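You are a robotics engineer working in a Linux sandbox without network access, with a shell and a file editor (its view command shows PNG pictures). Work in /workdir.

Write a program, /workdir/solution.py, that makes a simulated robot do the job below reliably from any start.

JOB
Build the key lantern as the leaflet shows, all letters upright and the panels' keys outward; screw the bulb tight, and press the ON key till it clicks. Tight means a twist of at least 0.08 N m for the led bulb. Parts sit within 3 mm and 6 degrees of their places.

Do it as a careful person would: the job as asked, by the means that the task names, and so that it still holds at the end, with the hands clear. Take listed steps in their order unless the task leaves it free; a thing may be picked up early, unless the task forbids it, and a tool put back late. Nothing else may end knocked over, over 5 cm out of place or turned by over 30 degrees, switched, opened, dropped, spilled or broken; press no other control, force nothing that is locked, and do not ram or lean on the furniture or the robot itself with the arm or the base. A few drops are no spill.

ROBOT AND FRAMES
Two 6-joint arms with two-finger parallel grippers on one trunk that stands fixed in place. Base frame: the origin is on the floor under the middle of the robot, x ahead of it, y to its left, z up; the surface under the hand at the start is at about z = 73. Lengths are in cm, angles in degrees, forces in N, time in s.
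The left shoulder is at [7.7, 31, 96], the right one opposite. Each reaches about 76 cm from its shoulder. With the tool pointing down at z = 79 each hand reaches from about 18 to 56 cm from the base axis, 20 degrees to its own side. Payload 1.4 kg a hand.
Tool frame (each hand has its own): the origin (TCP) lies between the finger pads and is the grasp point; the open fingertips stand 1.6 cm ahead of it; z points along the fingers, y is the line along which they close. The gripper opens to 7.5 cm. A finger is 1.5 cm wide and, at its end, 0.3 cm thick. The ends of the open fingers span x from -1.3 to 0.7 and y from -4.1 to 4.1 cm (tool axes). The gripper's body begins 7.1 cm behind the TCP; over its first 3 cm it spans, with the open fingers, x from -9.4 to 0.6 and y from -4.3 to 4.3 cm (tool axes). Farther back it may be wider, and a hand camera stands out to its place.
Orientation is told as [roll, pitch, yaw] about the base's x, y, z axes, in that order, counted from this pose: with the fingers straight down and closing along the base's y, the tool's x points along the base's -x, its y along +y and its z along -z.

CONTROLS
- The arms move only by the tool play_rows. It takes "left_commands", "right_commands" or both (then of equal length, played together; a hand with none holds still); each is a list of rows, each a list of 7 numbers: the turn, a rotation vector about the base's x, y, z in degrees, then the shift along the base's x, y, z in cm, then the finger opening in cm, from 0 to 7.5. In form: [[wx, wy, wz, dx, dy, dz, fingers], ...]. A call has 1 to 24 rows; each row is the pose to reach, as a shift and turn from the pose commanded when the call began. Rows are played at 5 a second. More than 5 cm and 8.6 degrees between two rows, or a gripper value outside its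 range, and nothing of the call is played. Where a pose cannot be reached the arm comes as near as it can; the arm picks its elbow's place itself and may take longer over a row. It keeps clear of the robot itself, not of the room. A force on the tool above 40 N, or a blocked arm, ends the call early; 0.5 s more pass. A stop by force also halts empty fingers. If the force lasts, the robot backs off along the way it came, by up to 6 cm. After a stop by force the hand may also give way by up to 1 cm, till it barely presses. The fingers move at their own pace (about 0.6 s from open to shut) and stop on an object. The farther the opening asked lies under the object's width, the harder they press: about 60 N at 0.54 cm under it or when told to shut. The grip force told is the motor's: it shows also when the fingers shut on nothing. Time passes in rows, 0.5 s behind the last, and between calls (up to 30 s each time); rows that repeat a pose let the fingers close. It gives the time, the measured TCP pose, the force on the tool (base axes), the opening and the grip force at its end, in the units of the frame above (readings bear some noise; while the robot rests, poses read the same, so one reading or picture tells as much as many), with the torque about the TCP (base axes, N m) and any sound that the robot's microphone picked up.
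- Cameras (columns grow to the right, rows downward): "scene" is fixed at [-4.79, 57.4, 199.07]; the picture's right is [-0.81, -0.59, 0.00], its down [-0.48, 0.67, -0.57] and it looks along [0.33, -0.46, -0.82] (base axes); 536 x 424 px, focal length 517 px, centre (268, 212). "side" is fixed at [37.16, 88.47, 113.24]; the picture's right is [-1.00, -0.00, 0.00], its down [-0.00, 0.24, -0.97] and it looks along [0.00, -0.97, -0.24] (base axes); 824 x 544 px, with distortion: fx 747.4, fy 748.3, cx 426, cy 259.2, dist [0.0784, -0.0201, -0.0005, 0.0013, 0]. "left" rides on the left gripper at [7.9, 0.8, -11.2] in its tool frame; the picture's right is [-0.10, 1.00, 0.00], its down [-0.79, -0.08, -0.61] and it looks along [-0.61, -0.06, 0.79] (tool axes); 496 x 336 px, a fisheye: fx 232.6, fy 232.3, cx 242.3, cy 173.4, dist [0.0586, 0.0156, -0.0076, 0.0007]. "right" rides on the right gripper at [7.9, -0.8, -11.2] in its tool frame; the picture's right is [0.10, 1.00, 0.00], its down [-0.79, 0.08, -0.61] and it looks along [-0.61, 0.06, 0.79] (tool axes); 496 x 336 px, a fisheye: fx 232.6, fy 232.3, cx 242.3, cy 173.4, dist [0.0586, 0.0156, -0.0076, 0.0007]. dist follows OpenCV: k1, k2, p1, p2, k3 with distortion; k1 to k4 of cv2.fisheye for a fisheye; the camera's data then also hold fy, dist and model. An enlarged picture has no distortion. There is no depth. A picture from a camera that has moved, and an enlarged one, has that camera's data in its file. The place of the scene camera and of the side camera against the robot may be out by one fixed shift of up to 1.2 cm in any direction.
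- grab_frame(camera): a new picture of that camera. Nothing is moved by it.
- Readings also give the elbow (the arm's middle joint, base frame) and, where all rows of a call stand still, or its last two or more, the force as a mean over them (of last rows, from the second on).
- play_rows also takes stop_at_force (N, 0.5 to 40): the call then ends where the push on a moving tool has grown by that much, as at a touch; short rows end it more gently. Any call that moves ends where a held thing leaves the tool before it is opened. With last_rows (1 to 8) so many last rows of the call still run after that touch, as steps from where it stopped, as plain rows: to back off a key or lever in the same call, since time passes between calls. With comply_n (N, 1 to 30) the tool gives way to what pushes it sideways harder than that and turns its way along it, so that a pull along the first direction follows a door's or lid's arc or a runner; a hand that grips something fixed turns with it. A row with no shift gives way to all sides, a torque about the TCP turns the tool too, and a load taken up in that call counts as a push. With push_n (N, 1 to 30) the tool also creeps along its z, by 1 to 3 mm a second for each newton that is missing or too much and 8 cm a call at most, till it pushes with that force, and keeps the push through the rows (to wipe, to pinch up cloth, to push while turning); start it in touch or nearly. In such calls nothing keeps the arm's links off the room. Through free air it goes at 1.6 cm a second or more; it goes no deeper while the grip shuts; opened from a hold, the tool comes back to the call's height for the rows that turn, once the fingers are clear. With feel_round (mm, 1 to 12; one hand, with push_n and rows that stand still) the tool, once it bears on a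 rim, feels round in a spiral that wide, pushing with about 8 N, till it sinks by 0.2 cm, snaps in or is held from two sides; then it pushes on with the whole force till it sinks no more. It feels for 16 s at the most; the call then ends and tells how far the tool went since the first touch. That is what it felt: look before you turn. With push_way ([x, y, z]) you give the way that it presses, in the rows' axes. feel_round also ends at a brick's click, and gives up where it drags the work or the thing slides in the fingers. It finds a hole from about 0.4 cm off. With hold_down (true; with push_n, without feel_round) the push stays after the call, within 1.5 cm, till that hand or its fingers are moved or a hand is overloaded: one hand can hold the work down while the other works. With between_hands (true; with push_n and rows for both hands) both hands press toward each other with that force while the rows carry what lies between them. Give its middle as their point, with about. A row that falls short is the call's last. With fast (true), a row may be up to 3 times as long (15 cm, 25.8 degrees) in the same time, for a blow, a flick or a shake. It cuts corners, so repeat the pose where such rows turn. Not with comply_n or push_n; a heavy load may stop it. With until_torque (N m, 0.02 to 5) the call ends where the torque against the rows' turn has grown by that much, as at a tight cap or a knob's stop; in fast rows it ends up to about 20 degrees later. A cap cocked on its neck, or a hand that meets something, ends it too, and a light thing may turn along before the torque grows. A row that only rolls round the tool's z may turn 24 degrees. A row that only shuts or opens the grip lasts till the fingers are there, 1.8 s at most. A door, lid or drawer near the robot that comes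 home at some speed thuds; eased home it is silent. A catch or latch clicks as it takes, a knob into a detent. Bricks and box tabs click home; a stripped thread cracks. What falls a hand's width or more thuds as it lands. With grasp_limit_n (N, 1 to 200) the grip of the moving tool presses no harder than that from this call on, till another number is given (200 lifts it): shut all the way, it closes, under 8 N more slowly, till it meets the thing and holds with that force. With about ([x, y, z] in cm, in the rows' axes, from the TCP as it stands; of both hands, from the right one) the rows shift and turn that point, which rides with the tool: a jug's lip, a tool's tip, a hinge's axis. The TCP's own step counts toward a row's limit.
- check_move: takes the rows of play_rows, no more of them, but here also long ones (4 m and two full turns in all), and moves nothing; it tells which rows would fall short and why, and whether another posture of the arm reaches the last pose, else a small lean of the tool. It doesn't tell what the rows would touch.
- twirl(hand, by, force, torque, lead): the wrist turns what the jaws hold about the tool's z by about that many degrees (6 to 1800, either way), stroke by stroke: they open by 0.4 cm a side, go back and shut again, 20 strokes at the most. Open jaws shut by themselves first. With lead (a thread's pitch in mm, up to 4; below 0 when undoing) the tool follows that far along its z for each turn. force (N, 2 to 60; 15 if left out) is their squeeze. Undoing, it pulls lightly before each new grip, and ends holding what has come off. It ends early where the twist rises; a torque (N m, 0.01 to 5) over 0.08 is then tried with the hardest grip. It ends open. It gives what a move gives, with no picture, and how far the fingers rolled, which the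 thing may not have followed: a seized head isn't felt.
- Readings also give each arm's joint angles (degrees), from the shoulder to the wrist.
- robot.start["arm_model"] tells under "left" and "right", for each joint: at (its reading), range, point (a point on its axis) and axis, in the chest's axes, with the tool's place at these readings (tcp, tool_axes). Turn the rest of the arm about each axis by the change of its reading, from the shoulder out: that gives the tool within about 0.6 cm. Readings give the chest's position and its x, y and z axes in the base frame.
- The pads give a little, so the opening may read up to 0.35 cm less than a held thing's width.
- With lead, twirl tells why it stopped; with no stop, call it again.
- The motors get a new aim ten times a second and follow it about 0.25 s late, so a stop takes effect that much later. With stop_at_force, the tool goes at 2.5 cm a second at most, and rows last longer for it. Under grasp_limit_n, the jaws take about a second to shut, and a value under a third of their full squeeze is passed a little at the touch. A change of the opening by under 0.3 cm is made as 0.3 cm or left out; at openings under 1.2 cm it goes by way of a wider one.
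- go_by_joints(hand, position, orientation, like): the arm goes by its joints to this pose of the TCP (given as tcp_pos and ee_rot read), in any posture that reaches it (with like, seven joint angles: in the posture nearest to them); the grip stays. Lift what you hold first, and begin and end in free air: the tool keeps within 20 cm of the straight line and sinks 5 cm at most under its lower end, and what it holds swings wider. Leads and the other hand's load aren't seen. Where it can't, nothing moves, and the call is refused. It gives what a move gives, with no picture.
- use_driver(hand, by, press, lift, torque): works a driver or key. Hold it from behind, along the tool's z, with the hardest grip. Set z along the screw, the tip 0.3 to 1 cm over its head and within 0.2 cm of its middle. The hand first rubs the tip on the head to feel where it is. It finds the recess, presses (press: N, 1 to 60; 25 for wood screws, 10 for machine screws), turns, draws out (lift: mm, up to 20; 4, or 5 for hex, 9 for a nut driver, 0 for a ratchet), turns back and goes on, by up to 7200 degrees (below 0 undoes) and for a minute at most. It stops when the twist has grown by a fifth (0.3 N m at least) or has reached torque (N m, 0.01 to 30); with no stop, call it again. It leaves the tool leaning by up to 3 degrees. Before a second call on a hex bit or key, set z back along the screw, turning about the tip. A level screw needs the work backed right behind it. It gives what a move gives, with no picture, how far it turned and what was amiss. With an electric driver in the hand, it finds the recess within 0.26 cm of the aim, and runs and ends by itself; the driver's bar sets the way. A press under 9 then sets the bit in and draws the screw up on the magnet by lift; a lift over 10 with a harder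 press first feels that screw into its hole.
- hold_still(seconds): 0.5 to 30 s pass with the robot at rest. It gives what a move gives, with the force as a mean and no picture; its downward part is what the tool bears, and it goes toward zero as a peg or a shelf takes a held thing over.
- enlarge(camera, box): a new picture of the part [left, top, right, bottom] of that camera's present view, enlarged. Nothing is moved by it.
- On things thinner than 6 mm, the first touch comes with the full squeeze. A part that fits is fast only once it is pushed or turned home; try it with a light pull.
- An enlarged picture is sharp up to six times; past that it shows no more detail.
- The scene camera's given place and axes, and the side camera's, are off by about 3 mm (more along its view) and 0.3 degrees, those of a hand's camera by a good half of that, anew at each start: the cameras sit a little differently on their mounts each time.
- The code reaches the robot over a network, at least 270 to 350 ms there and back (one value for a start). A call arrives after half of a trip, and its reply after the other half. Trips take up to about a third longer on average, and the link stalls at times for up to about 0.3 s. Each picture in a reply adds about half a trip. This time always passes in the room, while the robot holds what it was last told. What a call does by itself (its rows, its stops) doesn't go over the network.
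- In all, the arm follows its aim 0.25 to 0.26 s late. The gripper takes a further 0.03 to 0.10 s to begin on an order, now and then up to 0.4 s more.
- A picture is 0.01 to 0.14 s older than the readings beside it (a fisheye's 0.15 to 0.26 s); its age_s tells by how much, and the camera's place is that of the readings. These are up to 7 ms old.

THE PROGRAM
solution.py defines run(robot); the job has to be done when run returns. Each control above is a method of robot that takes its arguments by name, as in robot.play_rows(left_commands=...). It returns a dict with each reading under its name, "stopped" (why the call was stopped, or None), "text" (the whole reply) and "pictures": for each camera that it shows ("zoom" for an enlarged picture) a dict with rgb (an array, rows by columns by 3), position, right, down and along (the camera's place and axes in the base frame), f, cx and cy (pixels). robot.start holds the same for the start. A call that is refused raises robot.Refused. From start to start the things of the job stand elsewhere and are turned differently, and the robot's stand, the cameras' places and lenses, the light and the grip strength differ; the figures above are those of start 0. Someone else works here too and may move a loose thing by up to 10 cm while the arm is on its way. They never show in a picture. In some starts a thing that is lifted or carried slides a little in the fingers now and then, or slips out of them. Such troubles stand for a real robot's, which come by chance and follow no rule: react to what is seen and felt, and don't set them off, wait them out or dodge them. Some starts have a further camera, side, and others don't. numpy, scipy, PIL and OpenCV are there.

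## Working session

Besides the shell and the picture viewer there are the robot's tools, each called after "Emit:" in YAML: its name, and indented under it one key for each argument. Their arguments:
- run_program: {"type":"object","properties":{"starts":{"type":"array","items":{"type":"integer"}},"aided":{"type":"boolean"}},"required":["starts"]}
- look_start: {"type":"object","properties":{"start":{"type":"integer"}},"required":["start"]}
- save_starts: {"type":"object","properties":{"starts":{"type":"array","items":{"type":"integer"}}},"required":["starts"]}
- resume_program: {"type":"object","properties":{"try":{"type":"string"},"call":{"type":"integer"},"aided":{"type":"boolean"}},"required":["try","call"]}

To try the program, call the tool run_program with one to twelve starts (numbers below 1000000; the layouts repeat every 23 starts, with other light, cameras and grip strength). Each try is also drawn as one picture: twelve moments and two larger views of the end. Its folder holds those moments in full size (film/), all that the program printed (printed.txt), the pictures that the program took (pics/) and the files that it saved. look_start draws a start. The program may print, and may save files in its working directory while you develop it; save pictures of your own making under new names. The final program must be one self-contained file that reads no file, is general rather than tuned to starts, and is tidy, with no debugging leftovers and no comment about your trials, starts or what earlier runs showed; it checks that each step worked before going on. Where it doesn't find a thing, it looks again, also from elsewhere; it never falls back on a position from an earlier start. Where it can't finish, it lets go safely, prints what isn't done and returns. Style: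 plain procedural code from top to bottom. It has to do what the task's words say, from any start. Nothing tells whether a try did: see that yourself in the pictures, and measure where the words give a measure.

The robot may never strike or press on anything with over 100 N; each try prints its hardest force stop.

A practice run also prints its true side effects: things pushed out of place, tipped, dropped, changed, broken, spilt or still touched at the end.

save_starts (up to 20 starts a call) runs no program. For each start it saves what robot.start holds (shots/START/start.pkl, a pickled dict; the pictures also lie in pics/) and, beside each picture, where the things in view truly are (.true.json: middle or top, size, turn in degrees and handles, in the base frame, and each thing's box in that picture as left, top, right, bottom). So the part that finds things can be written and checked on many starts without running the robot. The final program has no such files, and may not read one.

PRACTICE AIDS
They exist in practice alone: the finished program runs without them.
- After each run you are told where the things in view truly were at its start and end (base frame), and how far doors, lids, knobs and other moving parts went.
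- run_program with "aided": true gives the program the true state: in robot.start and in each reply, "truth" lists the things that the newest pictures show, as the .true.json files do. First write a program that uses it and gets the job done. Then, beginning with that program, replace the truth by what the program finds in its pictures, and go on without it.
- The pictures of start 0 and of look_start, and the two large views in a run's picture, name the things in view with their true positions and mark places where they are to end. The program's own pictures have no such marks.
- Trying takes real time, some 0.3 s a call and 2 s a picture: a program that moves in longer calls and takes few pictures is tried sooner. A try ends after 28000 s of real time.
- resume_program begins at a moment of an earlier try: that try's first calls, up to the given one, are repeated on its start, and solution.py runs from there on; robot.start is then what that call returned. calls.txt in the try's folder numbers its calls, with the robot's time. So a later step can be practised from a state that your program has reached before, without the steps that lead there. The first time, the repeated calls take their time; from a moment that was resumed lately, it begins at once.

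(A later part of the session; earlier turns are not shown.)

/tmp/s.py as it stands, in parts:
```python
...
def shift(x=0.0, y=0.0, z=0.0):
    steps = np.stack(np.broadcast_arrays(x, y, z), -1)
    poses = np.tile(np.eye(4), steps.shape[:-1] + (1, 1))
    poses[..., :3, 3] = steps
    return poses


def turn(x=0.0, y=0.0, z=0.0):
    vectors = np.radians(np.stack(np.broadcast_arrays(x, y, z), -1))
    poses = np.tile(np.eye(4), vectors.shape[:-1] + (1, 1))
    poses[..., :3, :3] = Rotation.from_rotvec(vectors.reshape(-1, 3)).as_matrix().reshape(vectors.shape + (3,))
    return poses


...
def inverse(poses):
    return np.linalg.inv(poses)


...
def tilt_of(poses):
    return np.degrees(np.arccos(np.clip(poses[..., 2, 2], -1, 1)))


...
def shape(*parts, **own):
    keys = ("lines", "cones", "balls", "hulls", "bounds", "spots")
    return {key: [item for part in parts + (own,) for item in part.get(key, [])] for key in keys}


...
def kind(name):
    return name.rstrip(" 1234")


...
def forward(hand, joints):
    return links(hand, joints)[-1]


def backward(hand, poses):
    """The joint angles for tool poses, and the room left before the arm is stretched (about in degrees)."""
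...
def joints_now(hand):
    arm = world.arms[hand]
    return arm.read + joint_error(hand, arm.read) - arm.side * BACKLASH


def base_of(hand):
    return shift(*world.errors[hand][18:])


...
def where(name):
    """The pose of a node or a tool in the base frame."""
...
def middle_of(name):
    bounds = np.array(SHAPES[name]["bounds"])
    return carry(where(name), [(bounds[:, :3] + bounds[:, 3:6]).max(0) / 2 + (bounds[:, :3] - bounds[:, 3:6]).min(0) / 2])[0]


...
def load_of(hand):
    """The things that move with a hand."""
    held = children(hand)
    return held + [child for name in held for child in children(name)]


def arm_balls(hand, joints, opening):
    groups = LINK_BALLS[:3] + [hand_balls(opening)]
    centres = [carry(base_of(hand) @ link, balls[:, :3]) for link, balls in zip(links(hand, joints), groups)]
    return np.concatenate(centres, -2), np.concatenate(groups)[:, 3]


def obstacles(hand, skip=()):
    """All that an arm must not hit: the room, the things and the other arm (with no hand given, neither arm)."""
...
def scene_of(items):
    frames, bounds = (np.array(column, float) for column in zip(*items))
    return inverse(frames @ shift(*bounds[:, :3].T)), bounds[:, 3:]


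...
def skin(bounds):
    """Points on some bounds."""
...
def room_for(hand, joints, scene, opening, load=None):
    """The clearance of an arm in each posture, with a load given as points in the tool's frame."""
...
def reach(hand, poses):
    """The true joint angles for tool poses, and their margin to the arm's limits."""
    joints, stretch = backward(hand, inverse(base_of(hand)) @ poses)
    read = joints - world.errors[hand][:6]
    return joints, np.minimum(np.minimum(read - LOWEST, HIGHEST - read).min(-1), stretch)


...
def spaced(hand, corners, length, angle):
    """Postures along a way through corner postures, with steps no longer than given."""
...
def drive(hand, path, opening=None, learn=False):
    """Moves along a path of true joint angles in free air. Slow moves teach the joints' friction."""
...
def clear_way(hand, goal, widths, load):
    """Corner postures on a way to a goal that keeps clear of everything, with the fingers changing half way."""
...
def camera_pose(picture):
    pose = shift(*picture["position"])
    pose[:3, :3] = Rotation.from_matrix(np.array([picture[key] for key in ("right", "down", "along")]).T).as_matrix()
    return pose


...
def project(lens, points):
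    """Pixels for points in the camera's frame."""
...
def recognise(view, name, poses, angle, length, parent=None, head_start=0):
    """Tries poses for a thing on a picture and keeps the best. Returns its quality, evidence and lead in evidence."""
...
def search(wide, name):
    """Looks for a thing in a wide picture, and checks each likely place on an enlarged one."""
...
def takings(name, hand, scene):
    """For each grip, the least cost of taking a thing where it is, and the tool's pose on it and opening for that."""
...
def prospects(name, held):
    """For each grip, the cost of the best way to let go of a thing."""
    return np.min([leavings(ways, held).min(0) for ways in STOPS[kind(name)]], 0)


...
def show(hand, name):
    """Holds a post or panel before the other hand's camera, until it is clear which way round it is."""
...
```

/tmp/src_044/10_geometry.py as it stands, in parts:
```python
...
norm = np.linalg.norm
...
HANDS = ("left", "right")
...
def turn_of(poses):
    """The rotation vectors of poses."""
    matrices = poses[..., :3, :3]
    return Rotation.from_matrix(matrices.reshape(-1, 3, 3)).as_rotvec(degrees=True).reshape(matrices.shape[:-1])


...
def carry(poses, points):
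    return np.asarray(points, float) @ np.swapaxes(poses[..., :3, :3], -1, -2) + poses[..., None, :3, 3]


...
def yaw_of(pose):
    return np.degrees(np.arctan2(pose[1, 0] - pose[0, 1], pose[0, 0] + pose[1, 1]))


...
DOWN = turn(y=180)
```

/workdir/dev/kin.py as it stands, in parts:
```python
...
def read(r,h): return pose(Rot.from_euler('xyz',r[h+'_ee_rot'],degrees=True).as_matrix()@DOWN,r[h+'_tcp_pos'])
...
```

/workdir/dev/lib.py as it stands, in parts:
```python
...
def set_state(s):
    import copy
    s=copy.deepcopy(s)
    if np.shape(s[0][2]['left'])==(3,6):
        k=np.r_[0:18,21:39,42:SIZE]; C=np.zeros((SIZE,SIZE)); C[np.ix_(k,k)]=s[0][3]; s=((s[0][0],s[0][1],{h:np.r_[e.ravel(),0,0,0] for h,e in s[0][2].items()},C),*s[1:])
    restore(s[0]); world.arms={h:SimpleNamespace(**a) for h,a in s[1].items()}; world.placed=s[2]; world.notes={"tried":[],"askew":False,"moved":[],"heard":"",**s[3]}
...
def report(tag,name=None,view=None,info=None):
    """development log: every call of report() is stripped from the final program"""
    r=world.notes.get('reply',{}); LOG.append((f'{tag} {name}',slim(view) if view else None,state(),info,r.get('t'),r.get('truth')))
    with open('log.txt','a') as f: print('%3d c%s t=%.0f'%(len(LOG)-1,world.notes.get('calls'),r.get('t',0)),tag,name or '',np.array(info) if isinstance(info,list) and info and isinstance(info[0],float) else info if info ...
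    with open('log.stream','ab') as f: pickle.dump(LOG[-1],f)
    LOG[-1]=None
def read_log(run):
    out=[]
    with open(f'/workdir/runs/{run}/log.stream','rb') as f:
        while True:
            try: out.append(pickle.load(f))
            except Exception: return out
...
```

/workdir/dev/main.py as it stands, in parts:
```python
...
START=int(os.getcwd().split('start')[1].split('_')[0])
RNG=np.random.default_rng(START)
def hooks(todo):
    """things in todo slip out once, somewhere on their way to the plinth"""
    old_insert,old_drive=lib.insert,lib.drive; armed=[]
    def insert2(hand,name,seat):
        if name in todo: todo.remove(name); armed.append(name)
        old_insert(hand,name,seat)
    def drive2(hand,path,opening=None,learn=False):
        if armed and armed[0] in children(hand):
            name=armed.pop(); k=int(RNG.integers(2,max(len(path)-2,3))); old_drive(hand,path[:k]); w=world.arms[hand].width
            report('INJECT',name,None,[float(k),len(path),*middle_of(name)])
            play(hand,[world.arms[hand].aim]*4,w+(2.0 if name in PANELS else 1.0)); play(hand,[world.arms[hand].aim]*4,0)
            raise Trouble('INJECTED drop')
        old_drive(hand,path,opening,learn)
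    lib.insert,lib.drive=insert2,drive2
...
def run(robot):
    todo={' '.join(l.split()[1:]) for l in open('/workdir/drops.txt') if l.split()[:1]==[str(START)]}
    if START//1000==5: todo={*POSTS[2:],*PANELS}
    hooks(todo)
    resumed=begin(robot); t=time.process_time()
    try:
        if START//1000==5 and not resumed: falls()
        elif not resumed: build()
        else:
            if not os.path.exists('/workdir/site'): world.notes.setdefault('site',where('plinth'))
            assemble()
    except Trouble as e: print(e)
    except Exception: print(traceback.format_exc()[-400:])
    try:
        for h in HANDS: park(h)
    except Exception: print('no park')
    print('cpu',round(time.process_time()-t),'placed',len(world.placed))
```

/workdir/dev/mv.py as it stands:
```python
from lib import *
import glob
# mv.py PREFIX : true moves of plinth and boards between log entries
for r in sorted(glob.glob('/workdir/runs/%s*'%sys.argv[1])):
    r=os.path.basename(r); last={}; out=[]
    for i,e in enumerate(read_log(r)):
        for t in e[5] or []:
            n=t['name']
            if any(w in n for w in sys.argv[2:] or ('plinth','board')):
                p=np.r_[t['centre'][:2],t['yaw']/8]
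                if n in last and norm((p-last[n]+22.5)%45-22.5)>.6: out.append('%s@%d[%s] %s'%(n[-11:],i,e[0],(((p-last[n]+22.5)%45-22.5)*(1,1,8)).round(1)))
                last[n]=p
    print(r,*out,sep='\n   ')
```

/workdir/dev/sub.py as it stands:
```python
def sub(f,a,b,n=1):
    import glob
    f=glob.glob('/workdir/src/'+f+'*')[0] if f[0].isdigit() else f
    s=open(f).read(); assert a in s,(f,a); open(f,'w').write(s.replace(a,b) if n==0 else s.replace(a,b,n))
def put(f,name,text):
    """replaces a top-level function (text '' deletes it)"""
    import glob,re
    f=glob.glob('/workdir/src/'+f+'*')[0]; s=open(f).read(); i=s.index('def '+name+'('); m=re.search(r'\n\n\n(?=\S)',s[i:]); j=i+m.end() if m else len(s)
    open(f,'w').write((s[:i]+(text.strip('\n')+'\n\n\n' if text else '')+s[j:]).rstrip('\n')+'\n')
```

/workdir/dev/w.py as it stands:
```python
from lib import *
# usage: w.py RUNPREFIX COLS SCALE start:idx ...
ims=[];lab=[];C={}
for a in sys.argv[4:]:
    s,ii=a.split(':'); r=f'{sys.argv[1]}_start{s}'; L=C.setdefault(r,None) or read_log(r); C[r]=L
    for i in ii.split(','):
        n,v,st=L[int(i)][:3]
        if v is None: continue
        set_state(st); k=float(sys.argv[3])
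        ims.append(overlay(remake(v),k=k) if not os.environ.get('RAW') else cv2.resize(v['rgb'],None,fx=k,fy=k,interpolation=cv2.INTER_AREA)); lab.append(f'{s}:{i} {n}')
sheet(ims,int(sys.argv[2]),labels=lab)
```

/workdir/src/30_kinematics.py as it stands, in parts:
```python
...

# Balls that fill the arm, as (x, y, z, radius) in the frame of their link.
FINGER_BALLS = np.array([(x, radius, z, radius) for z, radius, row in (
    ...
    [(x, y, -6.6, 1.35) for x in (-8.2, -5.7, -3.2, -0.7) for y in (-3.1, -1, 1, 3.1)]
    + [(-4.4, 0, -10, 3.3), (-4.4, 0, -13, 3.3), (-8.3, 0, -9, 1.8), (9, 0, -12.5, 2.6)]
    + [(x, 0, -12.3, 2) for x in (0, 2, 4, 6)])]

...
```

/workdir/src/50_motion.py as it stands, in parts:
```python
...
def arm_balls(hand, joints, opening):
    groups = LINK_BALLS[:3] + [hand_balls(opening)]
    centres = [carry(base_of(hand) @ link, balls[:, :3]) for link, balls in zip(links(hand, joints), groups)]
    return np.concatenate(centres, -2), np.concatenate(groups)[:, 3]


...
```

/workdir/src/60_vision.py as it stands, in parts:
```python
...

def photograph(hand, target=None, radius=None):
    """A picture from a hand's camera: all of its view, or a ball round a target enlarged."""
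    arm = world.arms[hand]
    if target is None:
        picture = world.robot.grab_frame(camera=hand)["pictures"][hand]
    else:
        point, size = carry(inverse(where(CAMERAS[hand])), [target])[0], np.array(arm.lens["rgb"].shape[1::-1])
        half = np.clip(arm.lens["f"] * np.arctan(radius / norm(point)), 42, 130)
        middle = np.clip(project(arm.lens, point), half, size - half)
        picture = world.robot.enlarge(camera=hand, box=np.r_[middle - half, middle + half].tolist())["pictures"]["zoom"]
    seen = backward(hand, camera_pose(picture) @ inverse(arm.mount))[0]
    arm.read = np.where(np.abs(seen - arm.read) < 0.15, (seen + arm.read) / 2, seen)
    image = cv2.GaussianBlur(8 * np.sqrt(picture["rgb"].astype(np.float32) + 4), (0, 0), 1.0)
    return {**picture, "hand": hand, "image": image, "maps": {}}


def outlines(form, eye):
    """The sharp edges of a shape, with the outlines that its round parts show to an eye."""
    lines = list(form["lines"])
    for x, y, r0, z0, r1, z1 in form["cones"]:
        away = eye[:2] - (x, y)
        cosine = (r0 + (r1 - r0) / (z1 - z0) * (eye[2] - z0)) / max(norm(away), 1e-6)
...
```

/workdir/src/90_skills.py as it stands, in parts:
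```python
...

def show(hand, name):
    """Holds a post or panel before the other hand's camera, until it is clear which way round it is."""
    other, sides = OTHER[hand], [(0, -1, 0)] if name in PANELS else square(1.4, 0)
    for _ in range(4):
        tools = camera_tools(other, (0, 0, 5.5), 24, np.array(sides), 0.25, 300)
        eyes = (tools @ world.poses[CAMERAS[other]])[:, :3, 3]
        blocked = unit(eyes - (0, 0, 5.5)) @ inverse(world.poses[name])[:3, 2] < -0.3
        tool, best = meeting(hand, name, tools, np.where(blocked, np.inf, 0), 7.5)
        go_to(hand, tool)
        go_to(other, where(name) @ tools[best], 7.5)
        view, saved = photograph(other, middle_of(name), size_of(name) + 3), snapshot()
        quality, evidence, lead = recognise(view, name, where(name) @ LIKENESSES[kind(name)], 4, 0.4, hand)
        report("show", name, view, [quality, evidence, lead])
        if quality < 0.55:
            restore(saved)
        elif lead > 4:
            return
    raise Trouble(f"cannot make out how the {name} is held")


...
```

```bash
cd /workdir/dev; cat > z.py <<'EOF'
from lib import *
import lib
L=read_log('044_start428'); n='keycap'
for idx in (48,):
  set_state(L[idx][2]); sc=obstacles(None,[n]); m0=middle_of(n); print(m0,TABLE,where('post 1')[:3,3],where('leaflet')[:3,3])
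  tall=scene_of([(where(q),b) for q in POSTS+['leaflet'] for b in SHAPES[q]['bounds']])
  for d in ((0,0,0),(0,2,0),(0,4,0),(0,6,0),(1.3,0,0),(0,-1.5,0)):
    m=m0+d; R=turn(*Rotation.random(300000,random).as_rotvec(True).T); R=R[R[:,2,2]<-.3]
    t=shift(*m)@R@shift(z=-1.1); j,mg=reach('right',t); j2,m2=reach('right',shift(z=2.5)@t); ok=np.minimum(mg,m2)>2; t,j,j2,mg=t[ok],j[ok],j2[ok],np.minimum(mg,m2)[ok]
    r=np.minimum(room_for('right',j,tall,3.2),room_for('right',j2,tall,3.2)); ra=room_for('right',j,sc,3.2)
    ok=(ra>-.2); print(d,len(t),ok.sum(),(ok&(r>.3)).sum(),(ok&(r>.7)).sum())
    for i in np.flatnonzero(ok)[np.argsort(-r[ok])][:60:10]:
        y=t[i,:3,1]; print('  tilt %.0f closing yaw %.0f roll %.0f margin %.0f room %.1f %.2f'%(tilt_of(t[i]@DOWN),np.degrees(np.arctan2(y[1],y[0])),np.degrees(np.arcsin(y[2])),mg[i],r[i],ra[i]),t[i,:3,2],j[i])
EOF
python3 z.py
```

```text
[ 59.4  -20.75  73.83] 73.0 [ 53.74 -20.98  76.02] [65.51  4.1  73.13]
(0, 0, 0) 24829 50 6 1
  tilt 25 closing yaw 76 roll -11 margin 2 room 0.7 -0.18 [ 0.33 -0.27 -0.91] [ 14.56  78.95  30.67  55.13 110.05  23.5 ]
  tilt 26 closing yaw 73 roll -7 margin 14 room 0.1 -0.06 [ 0.38 -0.23 -0.9 ] [ 13.84  69.83  49.43  41.26 108.25  25.87]
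  tilt 28 closing yaw 66 roll -9 margin 7 room 0.0 -0.13 [ 0.35 -0.31 -0.88] [ 14.8   74.26  40.51  48.91 112.84  33.24]
  tilt 42 closing yaw 175 roll -1 margin 3 room -0.1 -0.07 [ 0.07  0.66 -0.75] [  1.29  79.99  31.67  61.61  48.62 -81.8 ]
  tilt 29 closing yaw 102 roll 9 margin 32 room -0.2 -0.16 [ 0.43  0.24 -0.87] [ 6.62 62.03 66.79 23.8  79.26 -0.18]
(0, 2, 0) 24363 327 133 49
  tilt 29 closing yaw -134 roll 12 margin 2 room 1.2 -0.13 [ 0.2  -0.45 -0.87] [  24.52   84.67   27.97   67.91  119.25 -114.36]
  tilt 33 closing yaw -138 roll 6 margin 8 room 1.1 -0.05 [ 0.28 -0.46 -0.84] [  25.43   77.99   43.98   54.04  122.47 -109.09]
  tilt 19 closing yaw -156 roll -6 margin 7 room 0.9 -0.03 [ 0.22 -0.25 -0.94] [ 21.99  77.74  38.13  57.35 108.25 -91.9 ]
  tilt 24 closing yaw 79 roll -10 margin 2 room 0.8 -0.12 [ 0.34 -0.22 -0.91] [ 15.96  78.86  30.67  54.24 107.92  22.32]
  tilt 45 closing yaw 42 roll -6 margin 11 room 0.8 -0.09 [ 0.42 -0.57 -0.71] [ 21.5   74.43  44.57  46.78 132.95  61.49]
  tilt 27 closing yaw 88 roll -11 margin 15 room 0.7 -0.17 [ 0.42 -0.18 -0.89] [ 16.37  69.65  50.34  38.56 107.12  13.07]
(0, 4, 0) 23585 952 623 415
  tilt 32 closing yaw -147 roll -3 margin 8 room 2.9 0.09 [ 0.33 -0.42 -0.84] [ 27.33  79.93  39.98  53.37 121.78 -96.45]
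  tilt 30 closing yaw -139 roll 4 margin 7 room 2.7 0.01 [ 0.28 -0.41 -0.87] [  26.63   80.05   38.2    57.51  119.46 -106.82]
  tilt 28 closing yaw -136 roll 5 margin 7 room 2.6 0.07 [ 0.26 -0.38 -0.89] [  26.01   78.6    40.06   57.11  117.26 -110.46]
  tilt 33 closing yaw -147 roll -5 margin 13 room 2.5 -0.09 [ 0.36 -0.41 -0.84] [ 27.36  76.68  47.12  47.14 121.92 -96.77]
  tilt 28 closing yaw -144 roll -6 margin 15 room 2.3 -0.01 [ 0.35 -0.31 -0.88] [  25.72   71.33   55.46   41.62  115.42 -101.6 ]
  tilt 16 closing yaw -154 roll -6 margin 4 room 2.2 0.07 [ 0.2  -0.18 -0.96] [ 22.77  79.29  33.57  60.15 104.31 -93.  ]
(0, 6, 0) 22989 1218 1074 930
  tilt 27 closing yaw -140 roll -4 margin 13 room 4.0 0.12 [ 0.33 -0.3  -0.89] [  27.35   74.11   49.07   46.88  114.74 -104.19]
  tilt 31 closing yaw -130 roll 10 margin 2 room 4.0 -0.07 [ 0.28 -0.43 -0.86] [  28.51   83.47   31.29   62.67  120.42 -114.66]
  tilt 27 closing yaw -131 roll 7 margin 3 room 4.0 0.02 [ 0.27 -0.37 -0.89] [  27.68   80.3    36.32   59.3   116.97 -114.08]
  tilt 21 closing yaw -137 roll -1 margin 9 room 3.9 0.22 [ 0.26 -0.25 -0.93] [  25.97   75.91   42.78   53.99  109.85 -108.45]
  tilt 41 closing yaw 52 roll -8 margin 4 room 3.8 -0.14 [ 0.44 -0.48 -0.76] [ 24.18  78.96  34.03  51.76 128.31  54.46]
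  tilt 33 closing yaw -137 roll -5 margin 11 room 3.7 -0.12 [ 0.42 -0.35 -0.84] [  28.74   71.43   58.51   36.4   120.57 -106.18]
(1.3, 0, 0) 23112 465 125 21
  tilt 28 closing yaw 68 roll -9 margin 2 room 1.3 -0.14 [ 0.37 -0.3  -0.88] [ 14.59  79.29  30.54  52.57 112.67  30.32]
  tilt 28 closing yaw 58 roll -4 margin 4 room 0.8 0.01 [ 0.36 -0.3  -0.89] [ 13.73  76.8   35.19  50.72 111.91  41.17]
  tilt 16 closing yaw 1 roll 8 margin 3 room 0.7 0.02 [ 0.13  0.23 -0.96] [ 1.37 80.39 31.05 60.3  76.75 90.16]
  tilt 12 closing yaw 22 roll 11 margin 2 room 0.7 -0.04 [ 0.2   0.   -0.98] [ 5.8  78.79 30.86 58.69 90.91 74.28]
  tilt 30 closing yaw 59 roll -5 margin 8 room 0.6 -0.02 [ 0.39 -0.32 -0.86] [ 14.46  73.72  42.11  45.23 114.15  40.19]
  tilt 16 closing yaw 37 roll 9 margin 3 room 0.5 -0.05 [ 0.26 -0.09 -0.96] [ 8.23 77.07 33.68 54.94 97.43 61.46]
(0, -1.5, 0) 25377 33 0 0
  tilt 8 closing yaw 17 roll 8 margin 2 room 0.1 0.08 [ 0.13  0.04 -0.99] [ 3.5  79.11 30.23 63.04 88.24 76.42]
  tilt 9 closing yaw 11 roll 8 margin 6 room -0.1 -0.05 [ 0.13  0.08 -0.99] [ 2.68 75.81 37.58 58.68 85.88 81.6 ]
  tilt 22 closing yaw 98 roll 3 margin 19 room -0.1 -0.15 [ 0.36  0.11 -0.93] [ 7.39 66.62 55.47 35.87 86.65  0.19]
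  tilt 27 closing yaw 97 roll 4 margin 33 room -0.2 -0.18 [ 0.45  0.12 -0.89] [ 7.17 61.21 67.8  23.77 86.49  2.36]
```

```bash
cd /workdir/dev; python3 w.py 044 3 1.1 428:52,54,74,83,85,113
```

```text
(no output)
```

View /workdir/m.png

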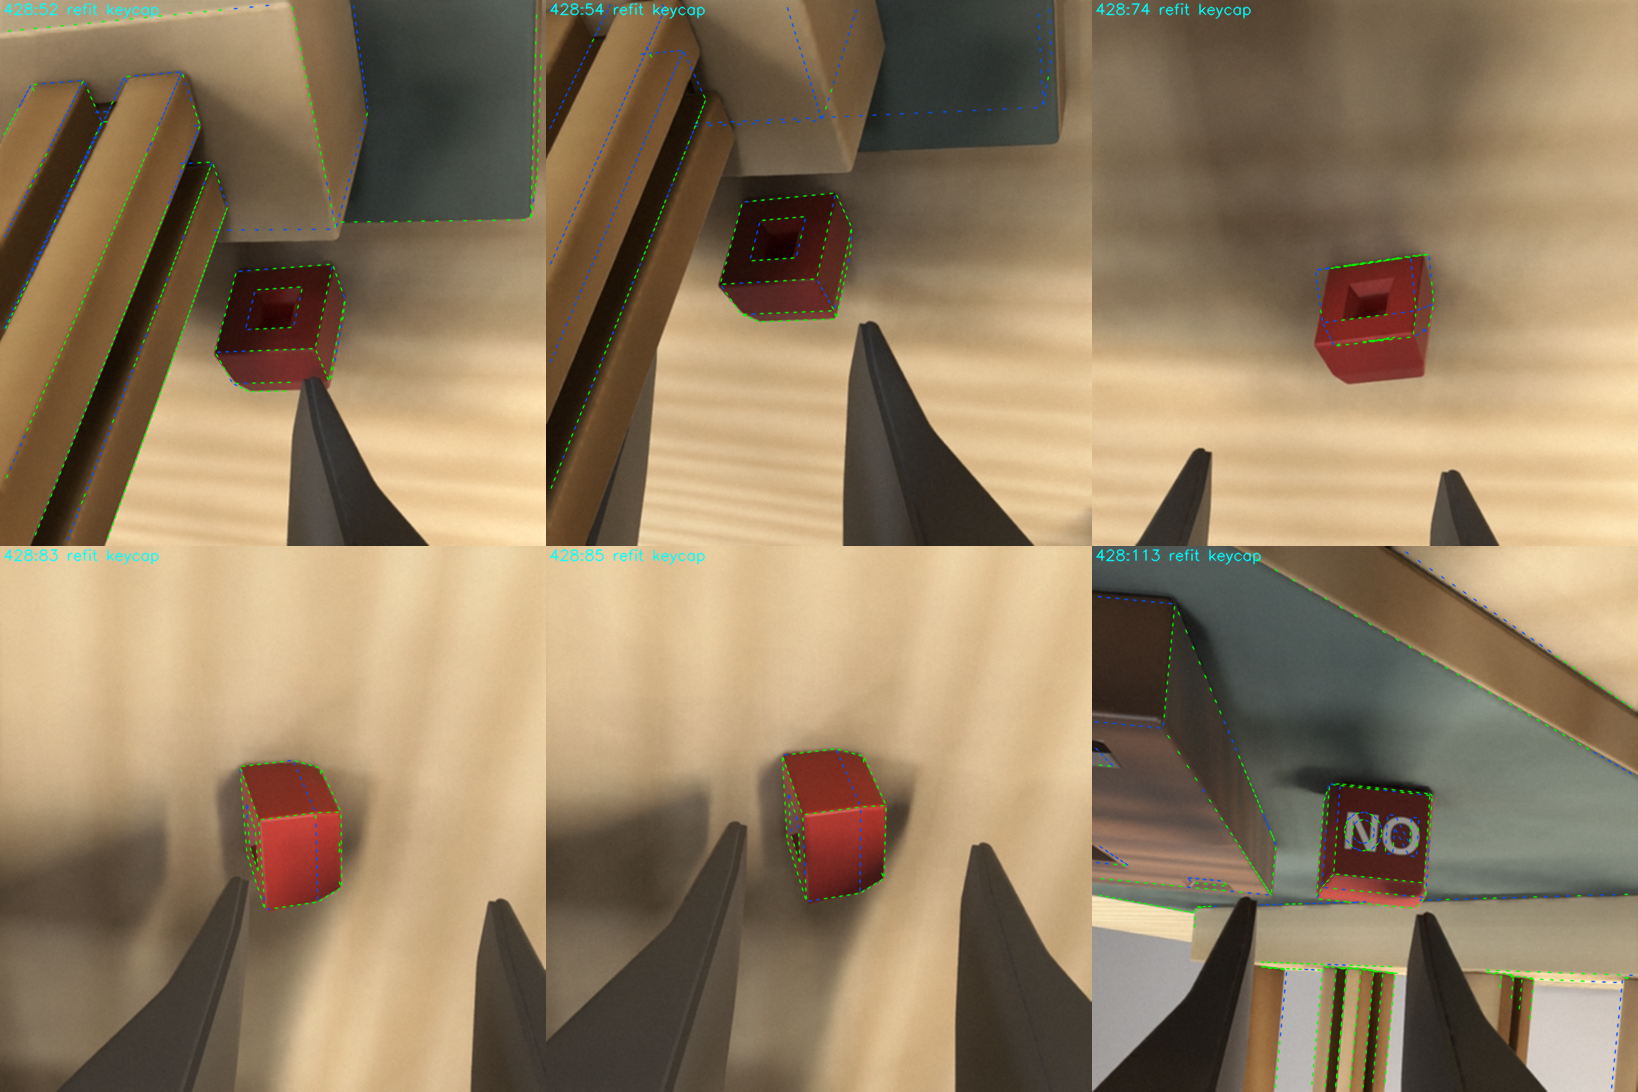

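```bash
cd /workdir/dev; grep -E "^10[23] " ../runs/044_start428/texts.txt | cut -c1-700; cat > z.py <<'EOF'
from lib import *
import glob,re
rows=[]
for r in sorted(glob.glob('/workdir/runs/044*')):
    T=open(r+'/texts.txt').read().splitlines(); r=os.path.basename(r); L=read_log(r); done=set()
    calls={int(l.split()[0]):l for l in T}
    for i,e in enumerate(L):
        if e[1] is None: continue
        c=e[2][3]['calls']
        if c in done or 'play_rows' not in calls.get(c-1,'') : continue
        done.add(c); h=e[1]['hand']; m=re.search(h+r'_tcp_pos: (\[.*?\])',calls[c-1])
        if not m: continue
        set_state(e[2]); p=(camera_pose(e[1])@inverse(world.arms[h].mount))[:3,3]; d=norm(p-eval(m.group(1)))
        rows.append(d)
        if d>.12: print(r[-3:],i,e[0],round(d,2),e[1].get('age_s'),e[3] if e[0].startswith('refit') and 0 else np.round(e[3],2) if e[0].startswith('refit') else '')
print(len(rows),np.percentile(rows,[50,90,97,99]))
EOF
python3 z.py | tail -40
```

```text
102 play_rows {} [2] t: 217.1 | left_tcp_pos: [21.8, 49.46, 100.44] | left_ee_rot: [-2.5, -16.6, 52.7] | left_force: [0.2, -0.8, 1.2] | left_torque: [-0.02, 0.01, 0.04] | left_gripper_width: 4.45 | left_grip_force: 0.1 | right_tcp_pos: [59.02, -20.63, 76.35] | right_ee_rot: [-17.4, -22.2, -13.8] | right_force: [-4.8, -3.4, 0.2] | right_torque: [-0.04, -0.06, -0.02] | right_gripper_width: 3.19 | right_grip_force: 0.0 | right joints allow a turn about the tool's z of: [90.0, -10.0]
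103 enlarge {'camera': 'right', 'box': [192.0194280975301, 73.59937073961851, 318.9171361907755, 200.49707883286396]} [] 3.62 times; it has an f, cx and cy of its own
428 132 identify keycap 0.21 0.204 
428 134 round frame 0.17 0.218 
428 140 refit keycap 0.2 0.219 [0.71 1.   3.86 3.14 2.56]
428 146 identify keycap 0.12 0.198 
428 147 identify keycap 0.17 0.21 
428 148 identify keycap 0.14 0.213 
428 172 round plinth 0.16 0.196 
428 175 refit keycap 0.14 0.219 [0.81 1.   9.64 8.48 7.88]
428 179 refit keycap 0.16 0.189 [ 0.83  1.   10.12  9.09  8.41]
428 209 refit bulb 0.21 0.206 [0.9  1.   6.93 6.23 5.72]
428 211 refit bulb 0.24 0.201 [0.91 1.   6.64 5.62 5.04]
428 213 refit bulb 0.24 0.21 [0.9  1.   6.68 5.66 4.9 ]
428 215 refit bulb 0.24 0.22 [0.88 1.   6.35 5.57 4.58]
428 217 refit bulb 0.14 0.194 [0.89 1.   6.44 5.68 5.11]
428 219 refit bulb 0.13 0.216 [0.88 1.   6.31 5.69 4.78]
428 227 refit tube 0.14 0.221 [ 0.91  1.   14.54 13.23 12.44]
428 236 refit tube 0.12 0.204 [ 0.95  1.   25.96 24.16 22.96]
428 280 refit post 3 0.17 0.213 [ 0.89  1.   42.87 40.08 38.54]
428 282 refit post 3 0.13 0.2 [ 0.85  1.   39.18 36.58 35.09]
428 283 refit post 3 0.13 0.207 [ 0.84  1.   37.93 35.89 34.23]
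428 289 refit post 3 0.14 0.197 [ 0.81  1.   35.28 34.14 32.35]
428 299 refit post 4 0.13 0.204 [ 0.87  1.   42.53 40.66 39.08]
428 303 refit post 4 0.12 0.201 [ 0.88  1.   42.28 39.81 38.23]
428 306 refit post 4 0.14 0.201 [ 0.88  1.   51.24 48.82 47.3 ]
428 314 refit panel 1 0.2 0.21 [ 0.88  1.   28.47 26.51 25.33]
428 318 swings panel 1 0.18 0.219 
428 331 refit panel 1 0.13 0.219 [ 0.85  1.   13.35 12.45 11.52]
428 339 refit panel 2 0.16 0.208 [ 0.89  1.   28.95 26.87 25.69]
428 364 refit panel 3 0.3 0.199 [ 0.77  1.   24.09 22.84 20.97]
428 381 refit panel 3 0.18 0.223 [ 0.81  1.   23.69 21.87 20.85]
428 389 refit panel 4 0.4 0.214 [ 0.8   1.   26.5  24.5  23.68]
428 406 refit panel 4 0.13 0.203 [ 0.71  4.   22.42 24.25 -1.78]
428 415 refit frame 0.15 0.192 [ 0.77  1.   27.51 25.54 24.35]
428 417 refit frame 0.16 0.217 [ 0.81  1.   30.55 28.88 27.56]
428 418 refit frame 0.13 0.207 [ 0.82  1.   31.62 29.46 28.19]
428 421 refit frame 0.16 0.218 [ 0.83  1.   32.11 29.97 28.75]
428 424 refit frame 0.13 0.188 [ 0.81  1.   36.48 33.96 32.61]
428 430 refit roof 0.17 0.206 [ 0.77  1.   26.5  24.6  23.44]
428 432 refit roof 0.17 0.199 [ 0.78  1.   25.95 24.12 22.9 ]
2104 [0.09 0.18 0.25 0.33]
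```

```bash
cd /workdir/dev; sed -i 's/if d>.12:/if d>.4:/' z.py; python3 z.py | tail -40; sed -n 1,3p ../runs/044_start428/calls.txt; sed -n 96,107p ../runs/044_start428/calls.txt
```

```text
422 183 refit bulb 0.44 0.237 [0.93 1.   7.05 6.1  5.49]
422 185 refit bulb 0.48 0.243 [0.94 1.   7.09 5.33 5.1 ]
422 187 refit bulb 0.41 0.262 [0.78 1.   4.84 3.85 3.95]
428 54 refit keycap 0.79 0.201 [ 0.75 12.    1.59  4.42  4.81]
2104 [0.09 0.18 0.25 0.33]
1 0.9 s go_by_joints
2 2.0 s go_by_joints
3 5.0 s play_rows
96 207.8 s play_rows
97 211.5 s play_rows
98 211.8 s grab_frame
99 212.5 s enlarge
100 214.5 s play_rows
101 215.7 s play_rows
102 217.1 s play_rows
103 217.4 s enlarge
104 223.3 s play_rows
105 227.1 s play_rows
106 227.4 s enlarge
107 231.1 s play_rows
```

```bash
cd /workdir; sed -n 338,376p runs/044_start415/log.txt | cut -c1-130; sed -n 78,112p runs/044_start421/log.txt | cut -c1-130; sed -n 48,56p runs/044_start413/log.txt | cut -c1-130; sed -n 48,56p runs/044_start414/log.txt | cut -c1-130
```

```text
337 c582 t=1146 sunk panel 2 [ 0.09  0.07 -0.21  0.1   0.01  0.16]
338 c586 t=1151 refit panel 2 [ 0.86  1.   13.24  2.77  5.83]
339 c586 t=1151 left panel 2 [ 0.01  0.01  0.04 -0.21 -0.34  0.1 ]
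340 c586 t=1151 DONE panel 2 
341 c586 t=1151 plan panel 3 ('left', 42, 15, 15)
342 c589 t=1161 round panel board [  0.82   0.75 116.27]
343 c590 t=1161 refit panel 3 [ 0.78  1.   34.34 31.14 31.19]
344 c592 t=1164 refit panel 3 [ 0.79  1.   35.32 32.98 31.57]
345 c596 t=1171 closed panel 3 [ 0.32 -0.14 -0.08 -0.23  0.24  0.07 -0.1 ]
346 c599 t=1175 TROUBLE panel 3 the left arm was stopped: stopped in row 5 (left hand): the held thing left the tool; the commande
347 c602 t=1179 refit panel 3 [ 0.77  1.   58.09 54.93 52.38]
348 c605 t=1187 identify plinth [  0.75 165.88   0.  ]
349 c608 t=1197 refit panel 3 [ 0.74  1.   53.54 50.23 48.3 ]
350 c608 t=1197 plan panel 3 ('left', 41, 13, 15)
351 c611 t=1201 round panel board [  0.82   0.75 120.61]
352 c612 t=1201 refit panel 3 [ 0.75  1.   30.38 29.45 26.77]
353 c614 t=1204 refit panel 3 [ 0.77  1.   34.72 32.96 30.42]
354 c616 t=1208 closed panel 3 [ 0.33 -0.22 -0.1  -0.01 -0.01 -0.   -0.16]
355 c618 t=1210 refit panel 3 [ 0.81  1.   30.9  29.1  26.88]
356 c618 t=1210 onward panel 3 28.0
357 c618 t=1210 regrip panel 3 [  40.4     6.73   73.   -179.26   22.85   14.7    45.  ]
358 c620 t=1217 round plinth [  1.     0.8  175.43]
359 c620 t=1217 round panel board [  0.96   0.69 106.57]
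360 c621 t=1217 refit panel 3 [ 0.85  1.   34.97 32.42 31.85]
361 c626 t=1229 closed panel 3 [ 0.32 -0.25  0.04 -0.03 -0.15 -0.18 -0.26]
362 c629 t=1233 TROUBLE panel 3 the left arm was stopped: stopped in row 5 (left hand): the held thing left the tool; the commande
363 c632 t=1239 identify panel 3 [0.47 3.63 0.  ]
364 c634 t=1243 identify panel 3 [ 0.63 35.04  0.  ]
365 c636 t=1247 identify panel 3 [0.53 9.39 0.  ]
366 c638 t=1252 identify panel 3 [0.49 5.86 0.  ]
367 c640 t=1252 identify panel 3 [ 0.95 30.77  0.  ]
368 c642 t=1259 identify panel 3 [ 0.88 26.02  0.  ]
369 c644 t=1264 refit panel 3 [ 0.96  1.   31.34 29.38 28.07]
370 c647 t=1272 identify plinth [  0.76 169.85   0.  ]
371 c650 t=1282 identify panel 3 [ 0.97 31.62  0.  ]
372 c652 t=1287 refit panel 3 [ 0.98  1.   27.92 25.9  24.7 ]
373 c652 t=1287 rescue panel 3 ('left', 0, 52, 14, 69, np.float64(7.5), array([-1.9 ,  0.  , -0.85]))
374 c655 t=1297 round plinth [  0.96   0.7  138.38]
375 c656 t=1297 refit panel 3 [ 0.79  1.   25.83 24.25 22.24]
 77 c145 t=290 round plinth [ 0.62  0.81 32.11]
 78 c145 t=290 round post board [  0.83   0.69 112.45]
 79 c145 t=290 round tube [ 0.98  0.84 17.74]
 80 c146 t=290 refit keycap [0.79 4.   7.79 7.89 6.21]
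 81 c146 t=290 letters keycap [3.87 0.76]
 82 c150 t=296 refit keycap [0.78 1.   8.8  7.86 7.87]
 83 c150 t=296 letters keycap [4.13 0.49]
 84 c153 t=301 closed keycap [ 1.69  0.07 -0.01  0.12  0.05 -0.13  0.02]
 85 c154 t=304 pressed  (12, False, [-1.5, 0.6, 9.5], None)
 86 c155 t=308 pressed  (18, False, [-0.2, -0.5, 10.3], None)
 87 c156 t=311 pressed  (23, False, [-0.1, 0.5, 14.8], None)
 88 c157 t=315 pressed  (27, False, [1.6, -0.7, 19.9], None)
 89 c158 t=318 pressed  (0, False, [0.9, -0.8, -1.1], None)
 90 c159 t=322 pressed  (15, False, [0.0, -1.0, 17.2], None)
 91 c160 t=326 pressed  (22, False, [2.8, -1.5, 15.8], None)
 92 c161 t=329 pressed  (28, False, [1.6, -0.8, 20.0], None)
 93 c165 t=334 refit keycap [0.78 1.   8.82 8.23 7.65]
 94 c165 t=334 letters keycap [3.95 0.51]
 95 c165 t=334 pressed keycap [ 0.01  0.    0.15  3.64 -0.6   0.27]
 96 c165 t=334 TROUBLE keycap the ON key has not clicked
 97 c168 t=338 identify plinth [ 0.73 50.13  0.  ]
 98 c170 t=342 refit keycap [0.73 1.   7.41 6.95 6.36]
 99 c170 t=342 press  ('left', 10)
100 c173 t=346 round plinth [ 0.6  0.8 30.3]
101 c173 t=346 round post board [  0.83   0.7  113.14]
102 c173 t=346 round tube [ 0.98  0.84 17.82]
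103 c174 t=346 refit keycap [0.77 1.   8.61 8.05 7.77]
104 c174 t=346 letters keycap [3.84 1.41]
105 c176 t=349 refit keycap [0.78 1.   8.86 8.37 6.96]
106 c176 t=349 letters keycap [4.06 1.6 ]
107 c179 t=354 closed keycap [ 1.69 -0.06 -0.02 -0.12  0.01 -0.12 -0.3 ]
108 c180 t=358 pressed  (12, True, [-0.4, -0.1, 8.6], None)
109 c184 t=362 refit keycap [0.8  1.   9.32 7.81 6.19]
110 c184 t=362 letters keycap [3.99 0.87]
111 c184 t=362 pressed keycap [ 0.1  -0.03  0.02  2.86  0.56  0.96]
 47 c86 t=192 plan keycap ('right', 72, 60, 26)
 48 c90 t=204 round post board [ 0.44  0.76 60.27]
 49 c90 t=204 round roof [ 1.    0.78 25.99]
 50 c91 t=204 refit keycap [  0.02   1.   -10.79 -11.72 -11.96]
 51 c91 t=204 letters keycap [-10.67  90.28]
 52 c91 t=204 TROUBLE keycap the keycap is not as it was
 53 c94 t=216 identify plinth [ 0.84 72.04  0.  ]
 54 c98 t=227 identify keycap [ 0.36 -0.72  0.  ]
 55 c100 t=233 identify keycap [ 0.   -7.71  0.  ]
 47 c88 t=186 plan keycap ('right', 51, 38, 43)
 48 c91 t=195 round post board [ 0.55  0.81 46.07]
 49 c91 t=195 round frame [ 0.64  0.82 30.83]
 50 c92 t=195 refit keycap [0.72 4.   5.21 5.46 5.26]
 51 c92 t=195 letters keycap [2.06 1.09]
 52 c96 t=201 refit keycap [0.72 1.   6.65 6.09 4.93]
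 53 c96 t=201 letters keycap [2.4  0.84]
 54 c100 t=208 TROUBLE keycap the right hand does not get to the keycap
 55 c103 t=213 identify plinth [ 0.82 70.34  0.  ]
```

```bash
cd /workdir/dev; cat > /tmp/e.py <<'EOF'
from sub import *
put('50','travel','''
def slowed(hand, path, opening, load):
    """The rows along a path of postures: the less room there is, the more of them."""
    room = room_for(hand, path, obstacles(hand), opening, load)
    counts = np.ceil(2.4 / np.maximum(np.minimum(room[1:], room[:-1]), 0.6)).astype(int)
    return np.concatenate([np.linspace(start, end, count + 1)[1:] for start, end, count in zip(path, path[1:], counts)])


def travel(hand, goal, opening=None):
    """Takes an arm and its load to a posture by a way that keeps clear of everything. Empty fingers move half way."""
    load = [carry(inverse(where(hand)) @ where(name), skin(SHAPES[name]["bounds"])) for name in load_of(hand)]
    load, opening = (np.concatenate(load), None) if load else (None, opening)
    widths = (world.arms[hand].width, world.arms[hand].width if opening is None else opening)
    way = clear_way(hand, goal, widths, load)
    legs = [spaced(hand, leg, 4.2, 7.3) for leg in zip(way, way[1:])]
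    path = np.concatenate([way[:1]] + [np.r_[leg, leg[-1:]] for leg in legs])
    half = (len(path) - 1) // 2 * (abs(widths[0] - widths[1]) > 0.3)
    if half:
        drive(hand, slowed(hand, path[:half + 1], widths[0], load))
    drive(hand, np.r_[slowed(hand, path[half:], widths[1], load), [goal, goal]], opening)
''')
put('60','photograph','''
def photograph(hand, target=None, radius=None):
    """A picture from a hand's camera, once that is still: all of its view, or a ball round a target enlarged."""
    arm = world.arms[hand]
    for _ in range(3):
        if target is None:
            picture = world.robot.grab_frame(camera=hand)["pictures"][hand]
        else:
            point, size = carry(inverse(where(CAMERAS[hand])), [target])[0], np.array(arm.lens["rgb"].shape[1::-1])
            half = np.clip(arm.lens["f"] * np.arctan(radius / norm(point)), 42, 130)
            middle = np.clip(project(arm.lens, point), half, size - half)
            box = np.r_[middle - half, middle + half].tolist()
            picture = world.robot.enlarge(camera=hand, box=box)["pictures"]["zoom"]
        tool, before = camera_pose(picture) @ inverse(arm.mount), forward(hand, arm.read)
        seen = backward(hand, tool)[0]
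        arm.read = np.where(np.abs(seen - arm.read) < 0.15, (seen + arm.read) / 2, seen)
        if norm((tool - before)[:3, 3]) < 0.35:
            break
    image = cv2.GaussianBlur(8 * np.sqrt(picture["rgb"].astype(np.float32) + 4), (0, 0), 1.0)
    return {**picture, "hand": hand, "image": image, "maps": {}}
''')
sub('30','''(-8.3, 0, -9, 1.8), (9, 0, -12.5, 2.6)]
    + [(x, 0, -12.3, 2) for x in (0, 2, 4, 6)])]''','''(-8.3, 0, -9, 1.8), (9, 0.9, -12.5, 2.4)]
    + [(x, 0.3 + x / 15, -12.3, 1.2) for x in np.arange(-0.5, 7, 1.5)])]''')
sub('30','# Balls that fill the arm, as','# Balls that fill the left arm, as')
sub('50','carry(base_of(hand) @ link, balls[:, :3]) for','carry(base_of(hand) @ link @ MIRROR[hand], balls[:, :3]) for')
sub('90','''    show(hand, name)
    straight_on''','''    if world.arms[hand].width < 7:  # a panel that is held across its keys has been seen from the front
        show(hand, name)
    straight_on''')
sub('90','''        quality, evidence, lead = recognise(view, name, where(name) @ LIKENESSES[kind(name)], 4, 0.4, hand)
        report("show", name, view, [quality, evidence, lead])''','''        quality, _, lead = recognise(view, name, where(name) @ LIKENESSES[kind(name)], 4, 0.4, hand)
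        report("show", name, view, [quality, lead])''')
EOF
PYTHONPATH=. python3 /tmp/e.py; cat ../src/10_geometry.py | sed -n 1,97p | grep -n "def carry" -A4; cat > z.py <<'EOF'
from lib import *
import lib
L=read_log('044_start428'); set_state(L[48][2]); n='keycap'
for h in HANDS:
    c,r=arm_balls(h,joints_now(h),3); k=np.flatnonzero(np.isclose(r,2.4))[0]; print(h,carry(inverse(where(h)),c[[k]]),world.poses[CAMERAS[h]][:3,3])
sc=obstacles(None,[n]); held=GRIPS[n].poses; pr=prospects(n,held)
tall=scene_of([(where(m),b) for m in POSTS for b in SHAPES[m]['bounds']])
c,tools,op=takings(n,'right',sc)
for i in np.argsort(c)[:np.isfinite(c).sum()]:
    t=where(n)@tools[i]; j,m=reach('right',t); j2,m2=reach('right',shift(z=2.5)@t)
    print('%.0f prospect %.0f tilt %.0f yaw %.0f margin %.1f %.1f room %.2f %.2f lean %.0f'%(c[i],pr[i],tilt_of(t@DOWN),yaw_of(t@DOWN),m,m2,room_for('right',j,tall,op[i]),room_for('right',j2,tall,op[i]),norm(turn_of(inverse(held[i])@tools[i]))))
EOF
python3 z.py; ls ../runs | grep -E "start(14|37|60|152|175|244|267|290|313|405|428)$"
```

```text
61:def carry(poses, points):
62-    return np.asarray(points, float) @ np.swapaxes(poses[..., :3, :3], -1, -2) + poses[..., None, :3, 3]
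63-
64-
65-def unit(vectors):
left [[  9.    0.9 -12.5]] [  7.83   0.92 -11.33]
right [[  9.   -0.9 -12.5]] [  8.21  -0.66 -11.27]
78 prospect 97 tilt 20 yaw 21 margin 10.9 9.6 room 0.25 0.45 lean 16
79 prospect 97 tilt 20 yaw 21 margin 11.3 10.0 room 0.20 0.57 lean 16
019_start60
020_start60
021_start14
036_start152
037_start175
038_start244
039_start267
040_start313
043_start405
044_start428
```

```bash
cd /workdir/dev; for r in 036_start152 037_start175 038_start244 039_start267 040_start313 043_start405; do python3 mv.py $r "post board" | tr '\n' ' '; echo; grep -E "plan keycap|TROUBLE keycap" ../runs/$r/log.txt | cut -c1-90; done
```

```text
036_start152 
 40 c80 t=141 TROUBLE keycap no way to bring the keycap to its place
 43 c86 t=159 TROUBLE keycap no way to bring the keycap to its place
 46 c93 t=184 TROUBLE keycap no way to bring the keycap to its place
 49 c101 t=211 TROUBLE keycap no way to bring the keycap to its place
 52 c108 t=235 TROUBLE keycap no way to bring the keycap to its place
 55 c116 t=262 TROUBLE keycap no way to bring the keycap to its place
 58 c124 t=289 TROUBLE keycap no way to bring the keycap to its place
 61 c132 t=316 TROUBLE keycap no way to bring the keycap to its place
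 64 c140 t=344 TROUBLE keycap no way to bring the keycap to its place
037_start175 
 50 c97 t=188 plan keycap ('right', 245, 74, 20)
 53 c100 t=195 TROUBLE keycap the keycap is not as it was
 56 c105 t=208 plan keycap ('right', 154, 57, 25)
 59 c108 t=219 TROUBLE keycap the keycap is not as it was
 61 c111 t=226 TROUBLE keycap the right camera finds no place to look from
 64 c115 t=235 plan keycap ('right', 166, 68, 29)
 76 c137 t=276 plan keycap ('right', 124, 20, 33)
 88 c159 t=315 plan keycap ('right', 94, 19, 29)
100 c181 t=353 plan keycap ('right', 21, 15, 7)
038_start244 
 47 c82 t=152 TROUBLE keycap no way to bring the keycap to its place
 50 c86 t=160 TROUBLE keycap no way to bring the keycap to its place
 53 c90 t=169 TROUBLE keycap no way to bring the keycap to its place
 56 c94 t=179 TROUBLE keycap no way to bring the keycap to its place
 59 c98 t=189 TROUBLE keycap no way to bring the keycap to its place
 62 c102 t=199 TROUBLE keycap no way to bring the keycap to its place
 65 c106 t=209 TROUBLE keycap no way to bring the keycap to its place
 69 c112 t=223 TROUBLE keycap no way to bring the keycap to its place
 72 c116 t=233 TROUBLE keycap no way to bring the keycap to its place
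039_start267 
 63 c130 t=266 plan keycap ('right', 250, 75, 18)
 73 c144 t=295 TROUBLE keycap no clear way for the right arm
 83 c160 t=336 plan keycap ('right', 178, 13, 3)
101 c188 t=391 plan keycap ('right', 164, 10, 4)
120 c216 t=450 plan keycap ('right', 23, 12, 30)
126 c220 t=464 TROUBLE keycap the keycap is not as it was
131 c231 t=497 plan keycap ('right', 86, 16, 29)
150 c260 t=559 plan keycap ('right', 18, 12, 1)
040_start313    post board@60[round post board] [-3.6  1.  10. ] 
 44 c81 t=167 plan keycap ('right', 265, 72, 18)
 46 c85 t=182 TROUBLE keycap the post board has been moved
 50 c95 t=214 plan keycap ('right', 290, 101, 13)
 64 c122 t=267 plan keycap ('left', 110, 21, 37)
 66 c126 t=285 TROUBLE keycap the post board has been moved
 70 c137 t=315 plan keycap ('left', 129, 40, 36)
 82 c154 t=355 TROUBLE keycap the frame has been moved
 94 c177 t=414 plan keycap ('left', 22, 15, 7)
043_start405    post board@52[identify post board] [-1.   0.1  3. ] 
 47 c91 t=191 plan keycap ('right', 297, 91, 20)
 50 c94 t=205 TROUBLE keycap the post board has been moved
 55 c101 t=226 plan keycap ('right', 158, 64, 11)
 73 c126 t=284 plan keycap ('right', 120, 28, 29)
 92 c156 t=342 plan keycap ('right', 17, 12, 1)
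```

```bash
cd /workdir; nproc; python3 - <<'EOF'
s=open('dev/main.py').read()
s=s.replace("""    hooks(todo)
""","""    hooks(todo)
    if START//1000==6:
        old=lib.install
        def install2(name,seats):
            if name!='keycap': raise SystemError('enough')
            old(name,seats)
        lib.install=install2
""")
s=s.replace("    except Exception: print(trace","    except SystemError: pass\n    except Exception: print(trace")
open('dev/main.py','w').write(s)
EOF
cp dev/main.py solution.py; python3 dev/build.py /tmp/s.py; python3 -c "print([s for s in range(6000,6300) if s%23==14])"
```

```text
2
undefined set() lines 2446 long 19
[6017, 6040, 6063, 6086, 6109, 6132, 6155, 6178, 6201, 6224, 6247, 6270, 6293]
```

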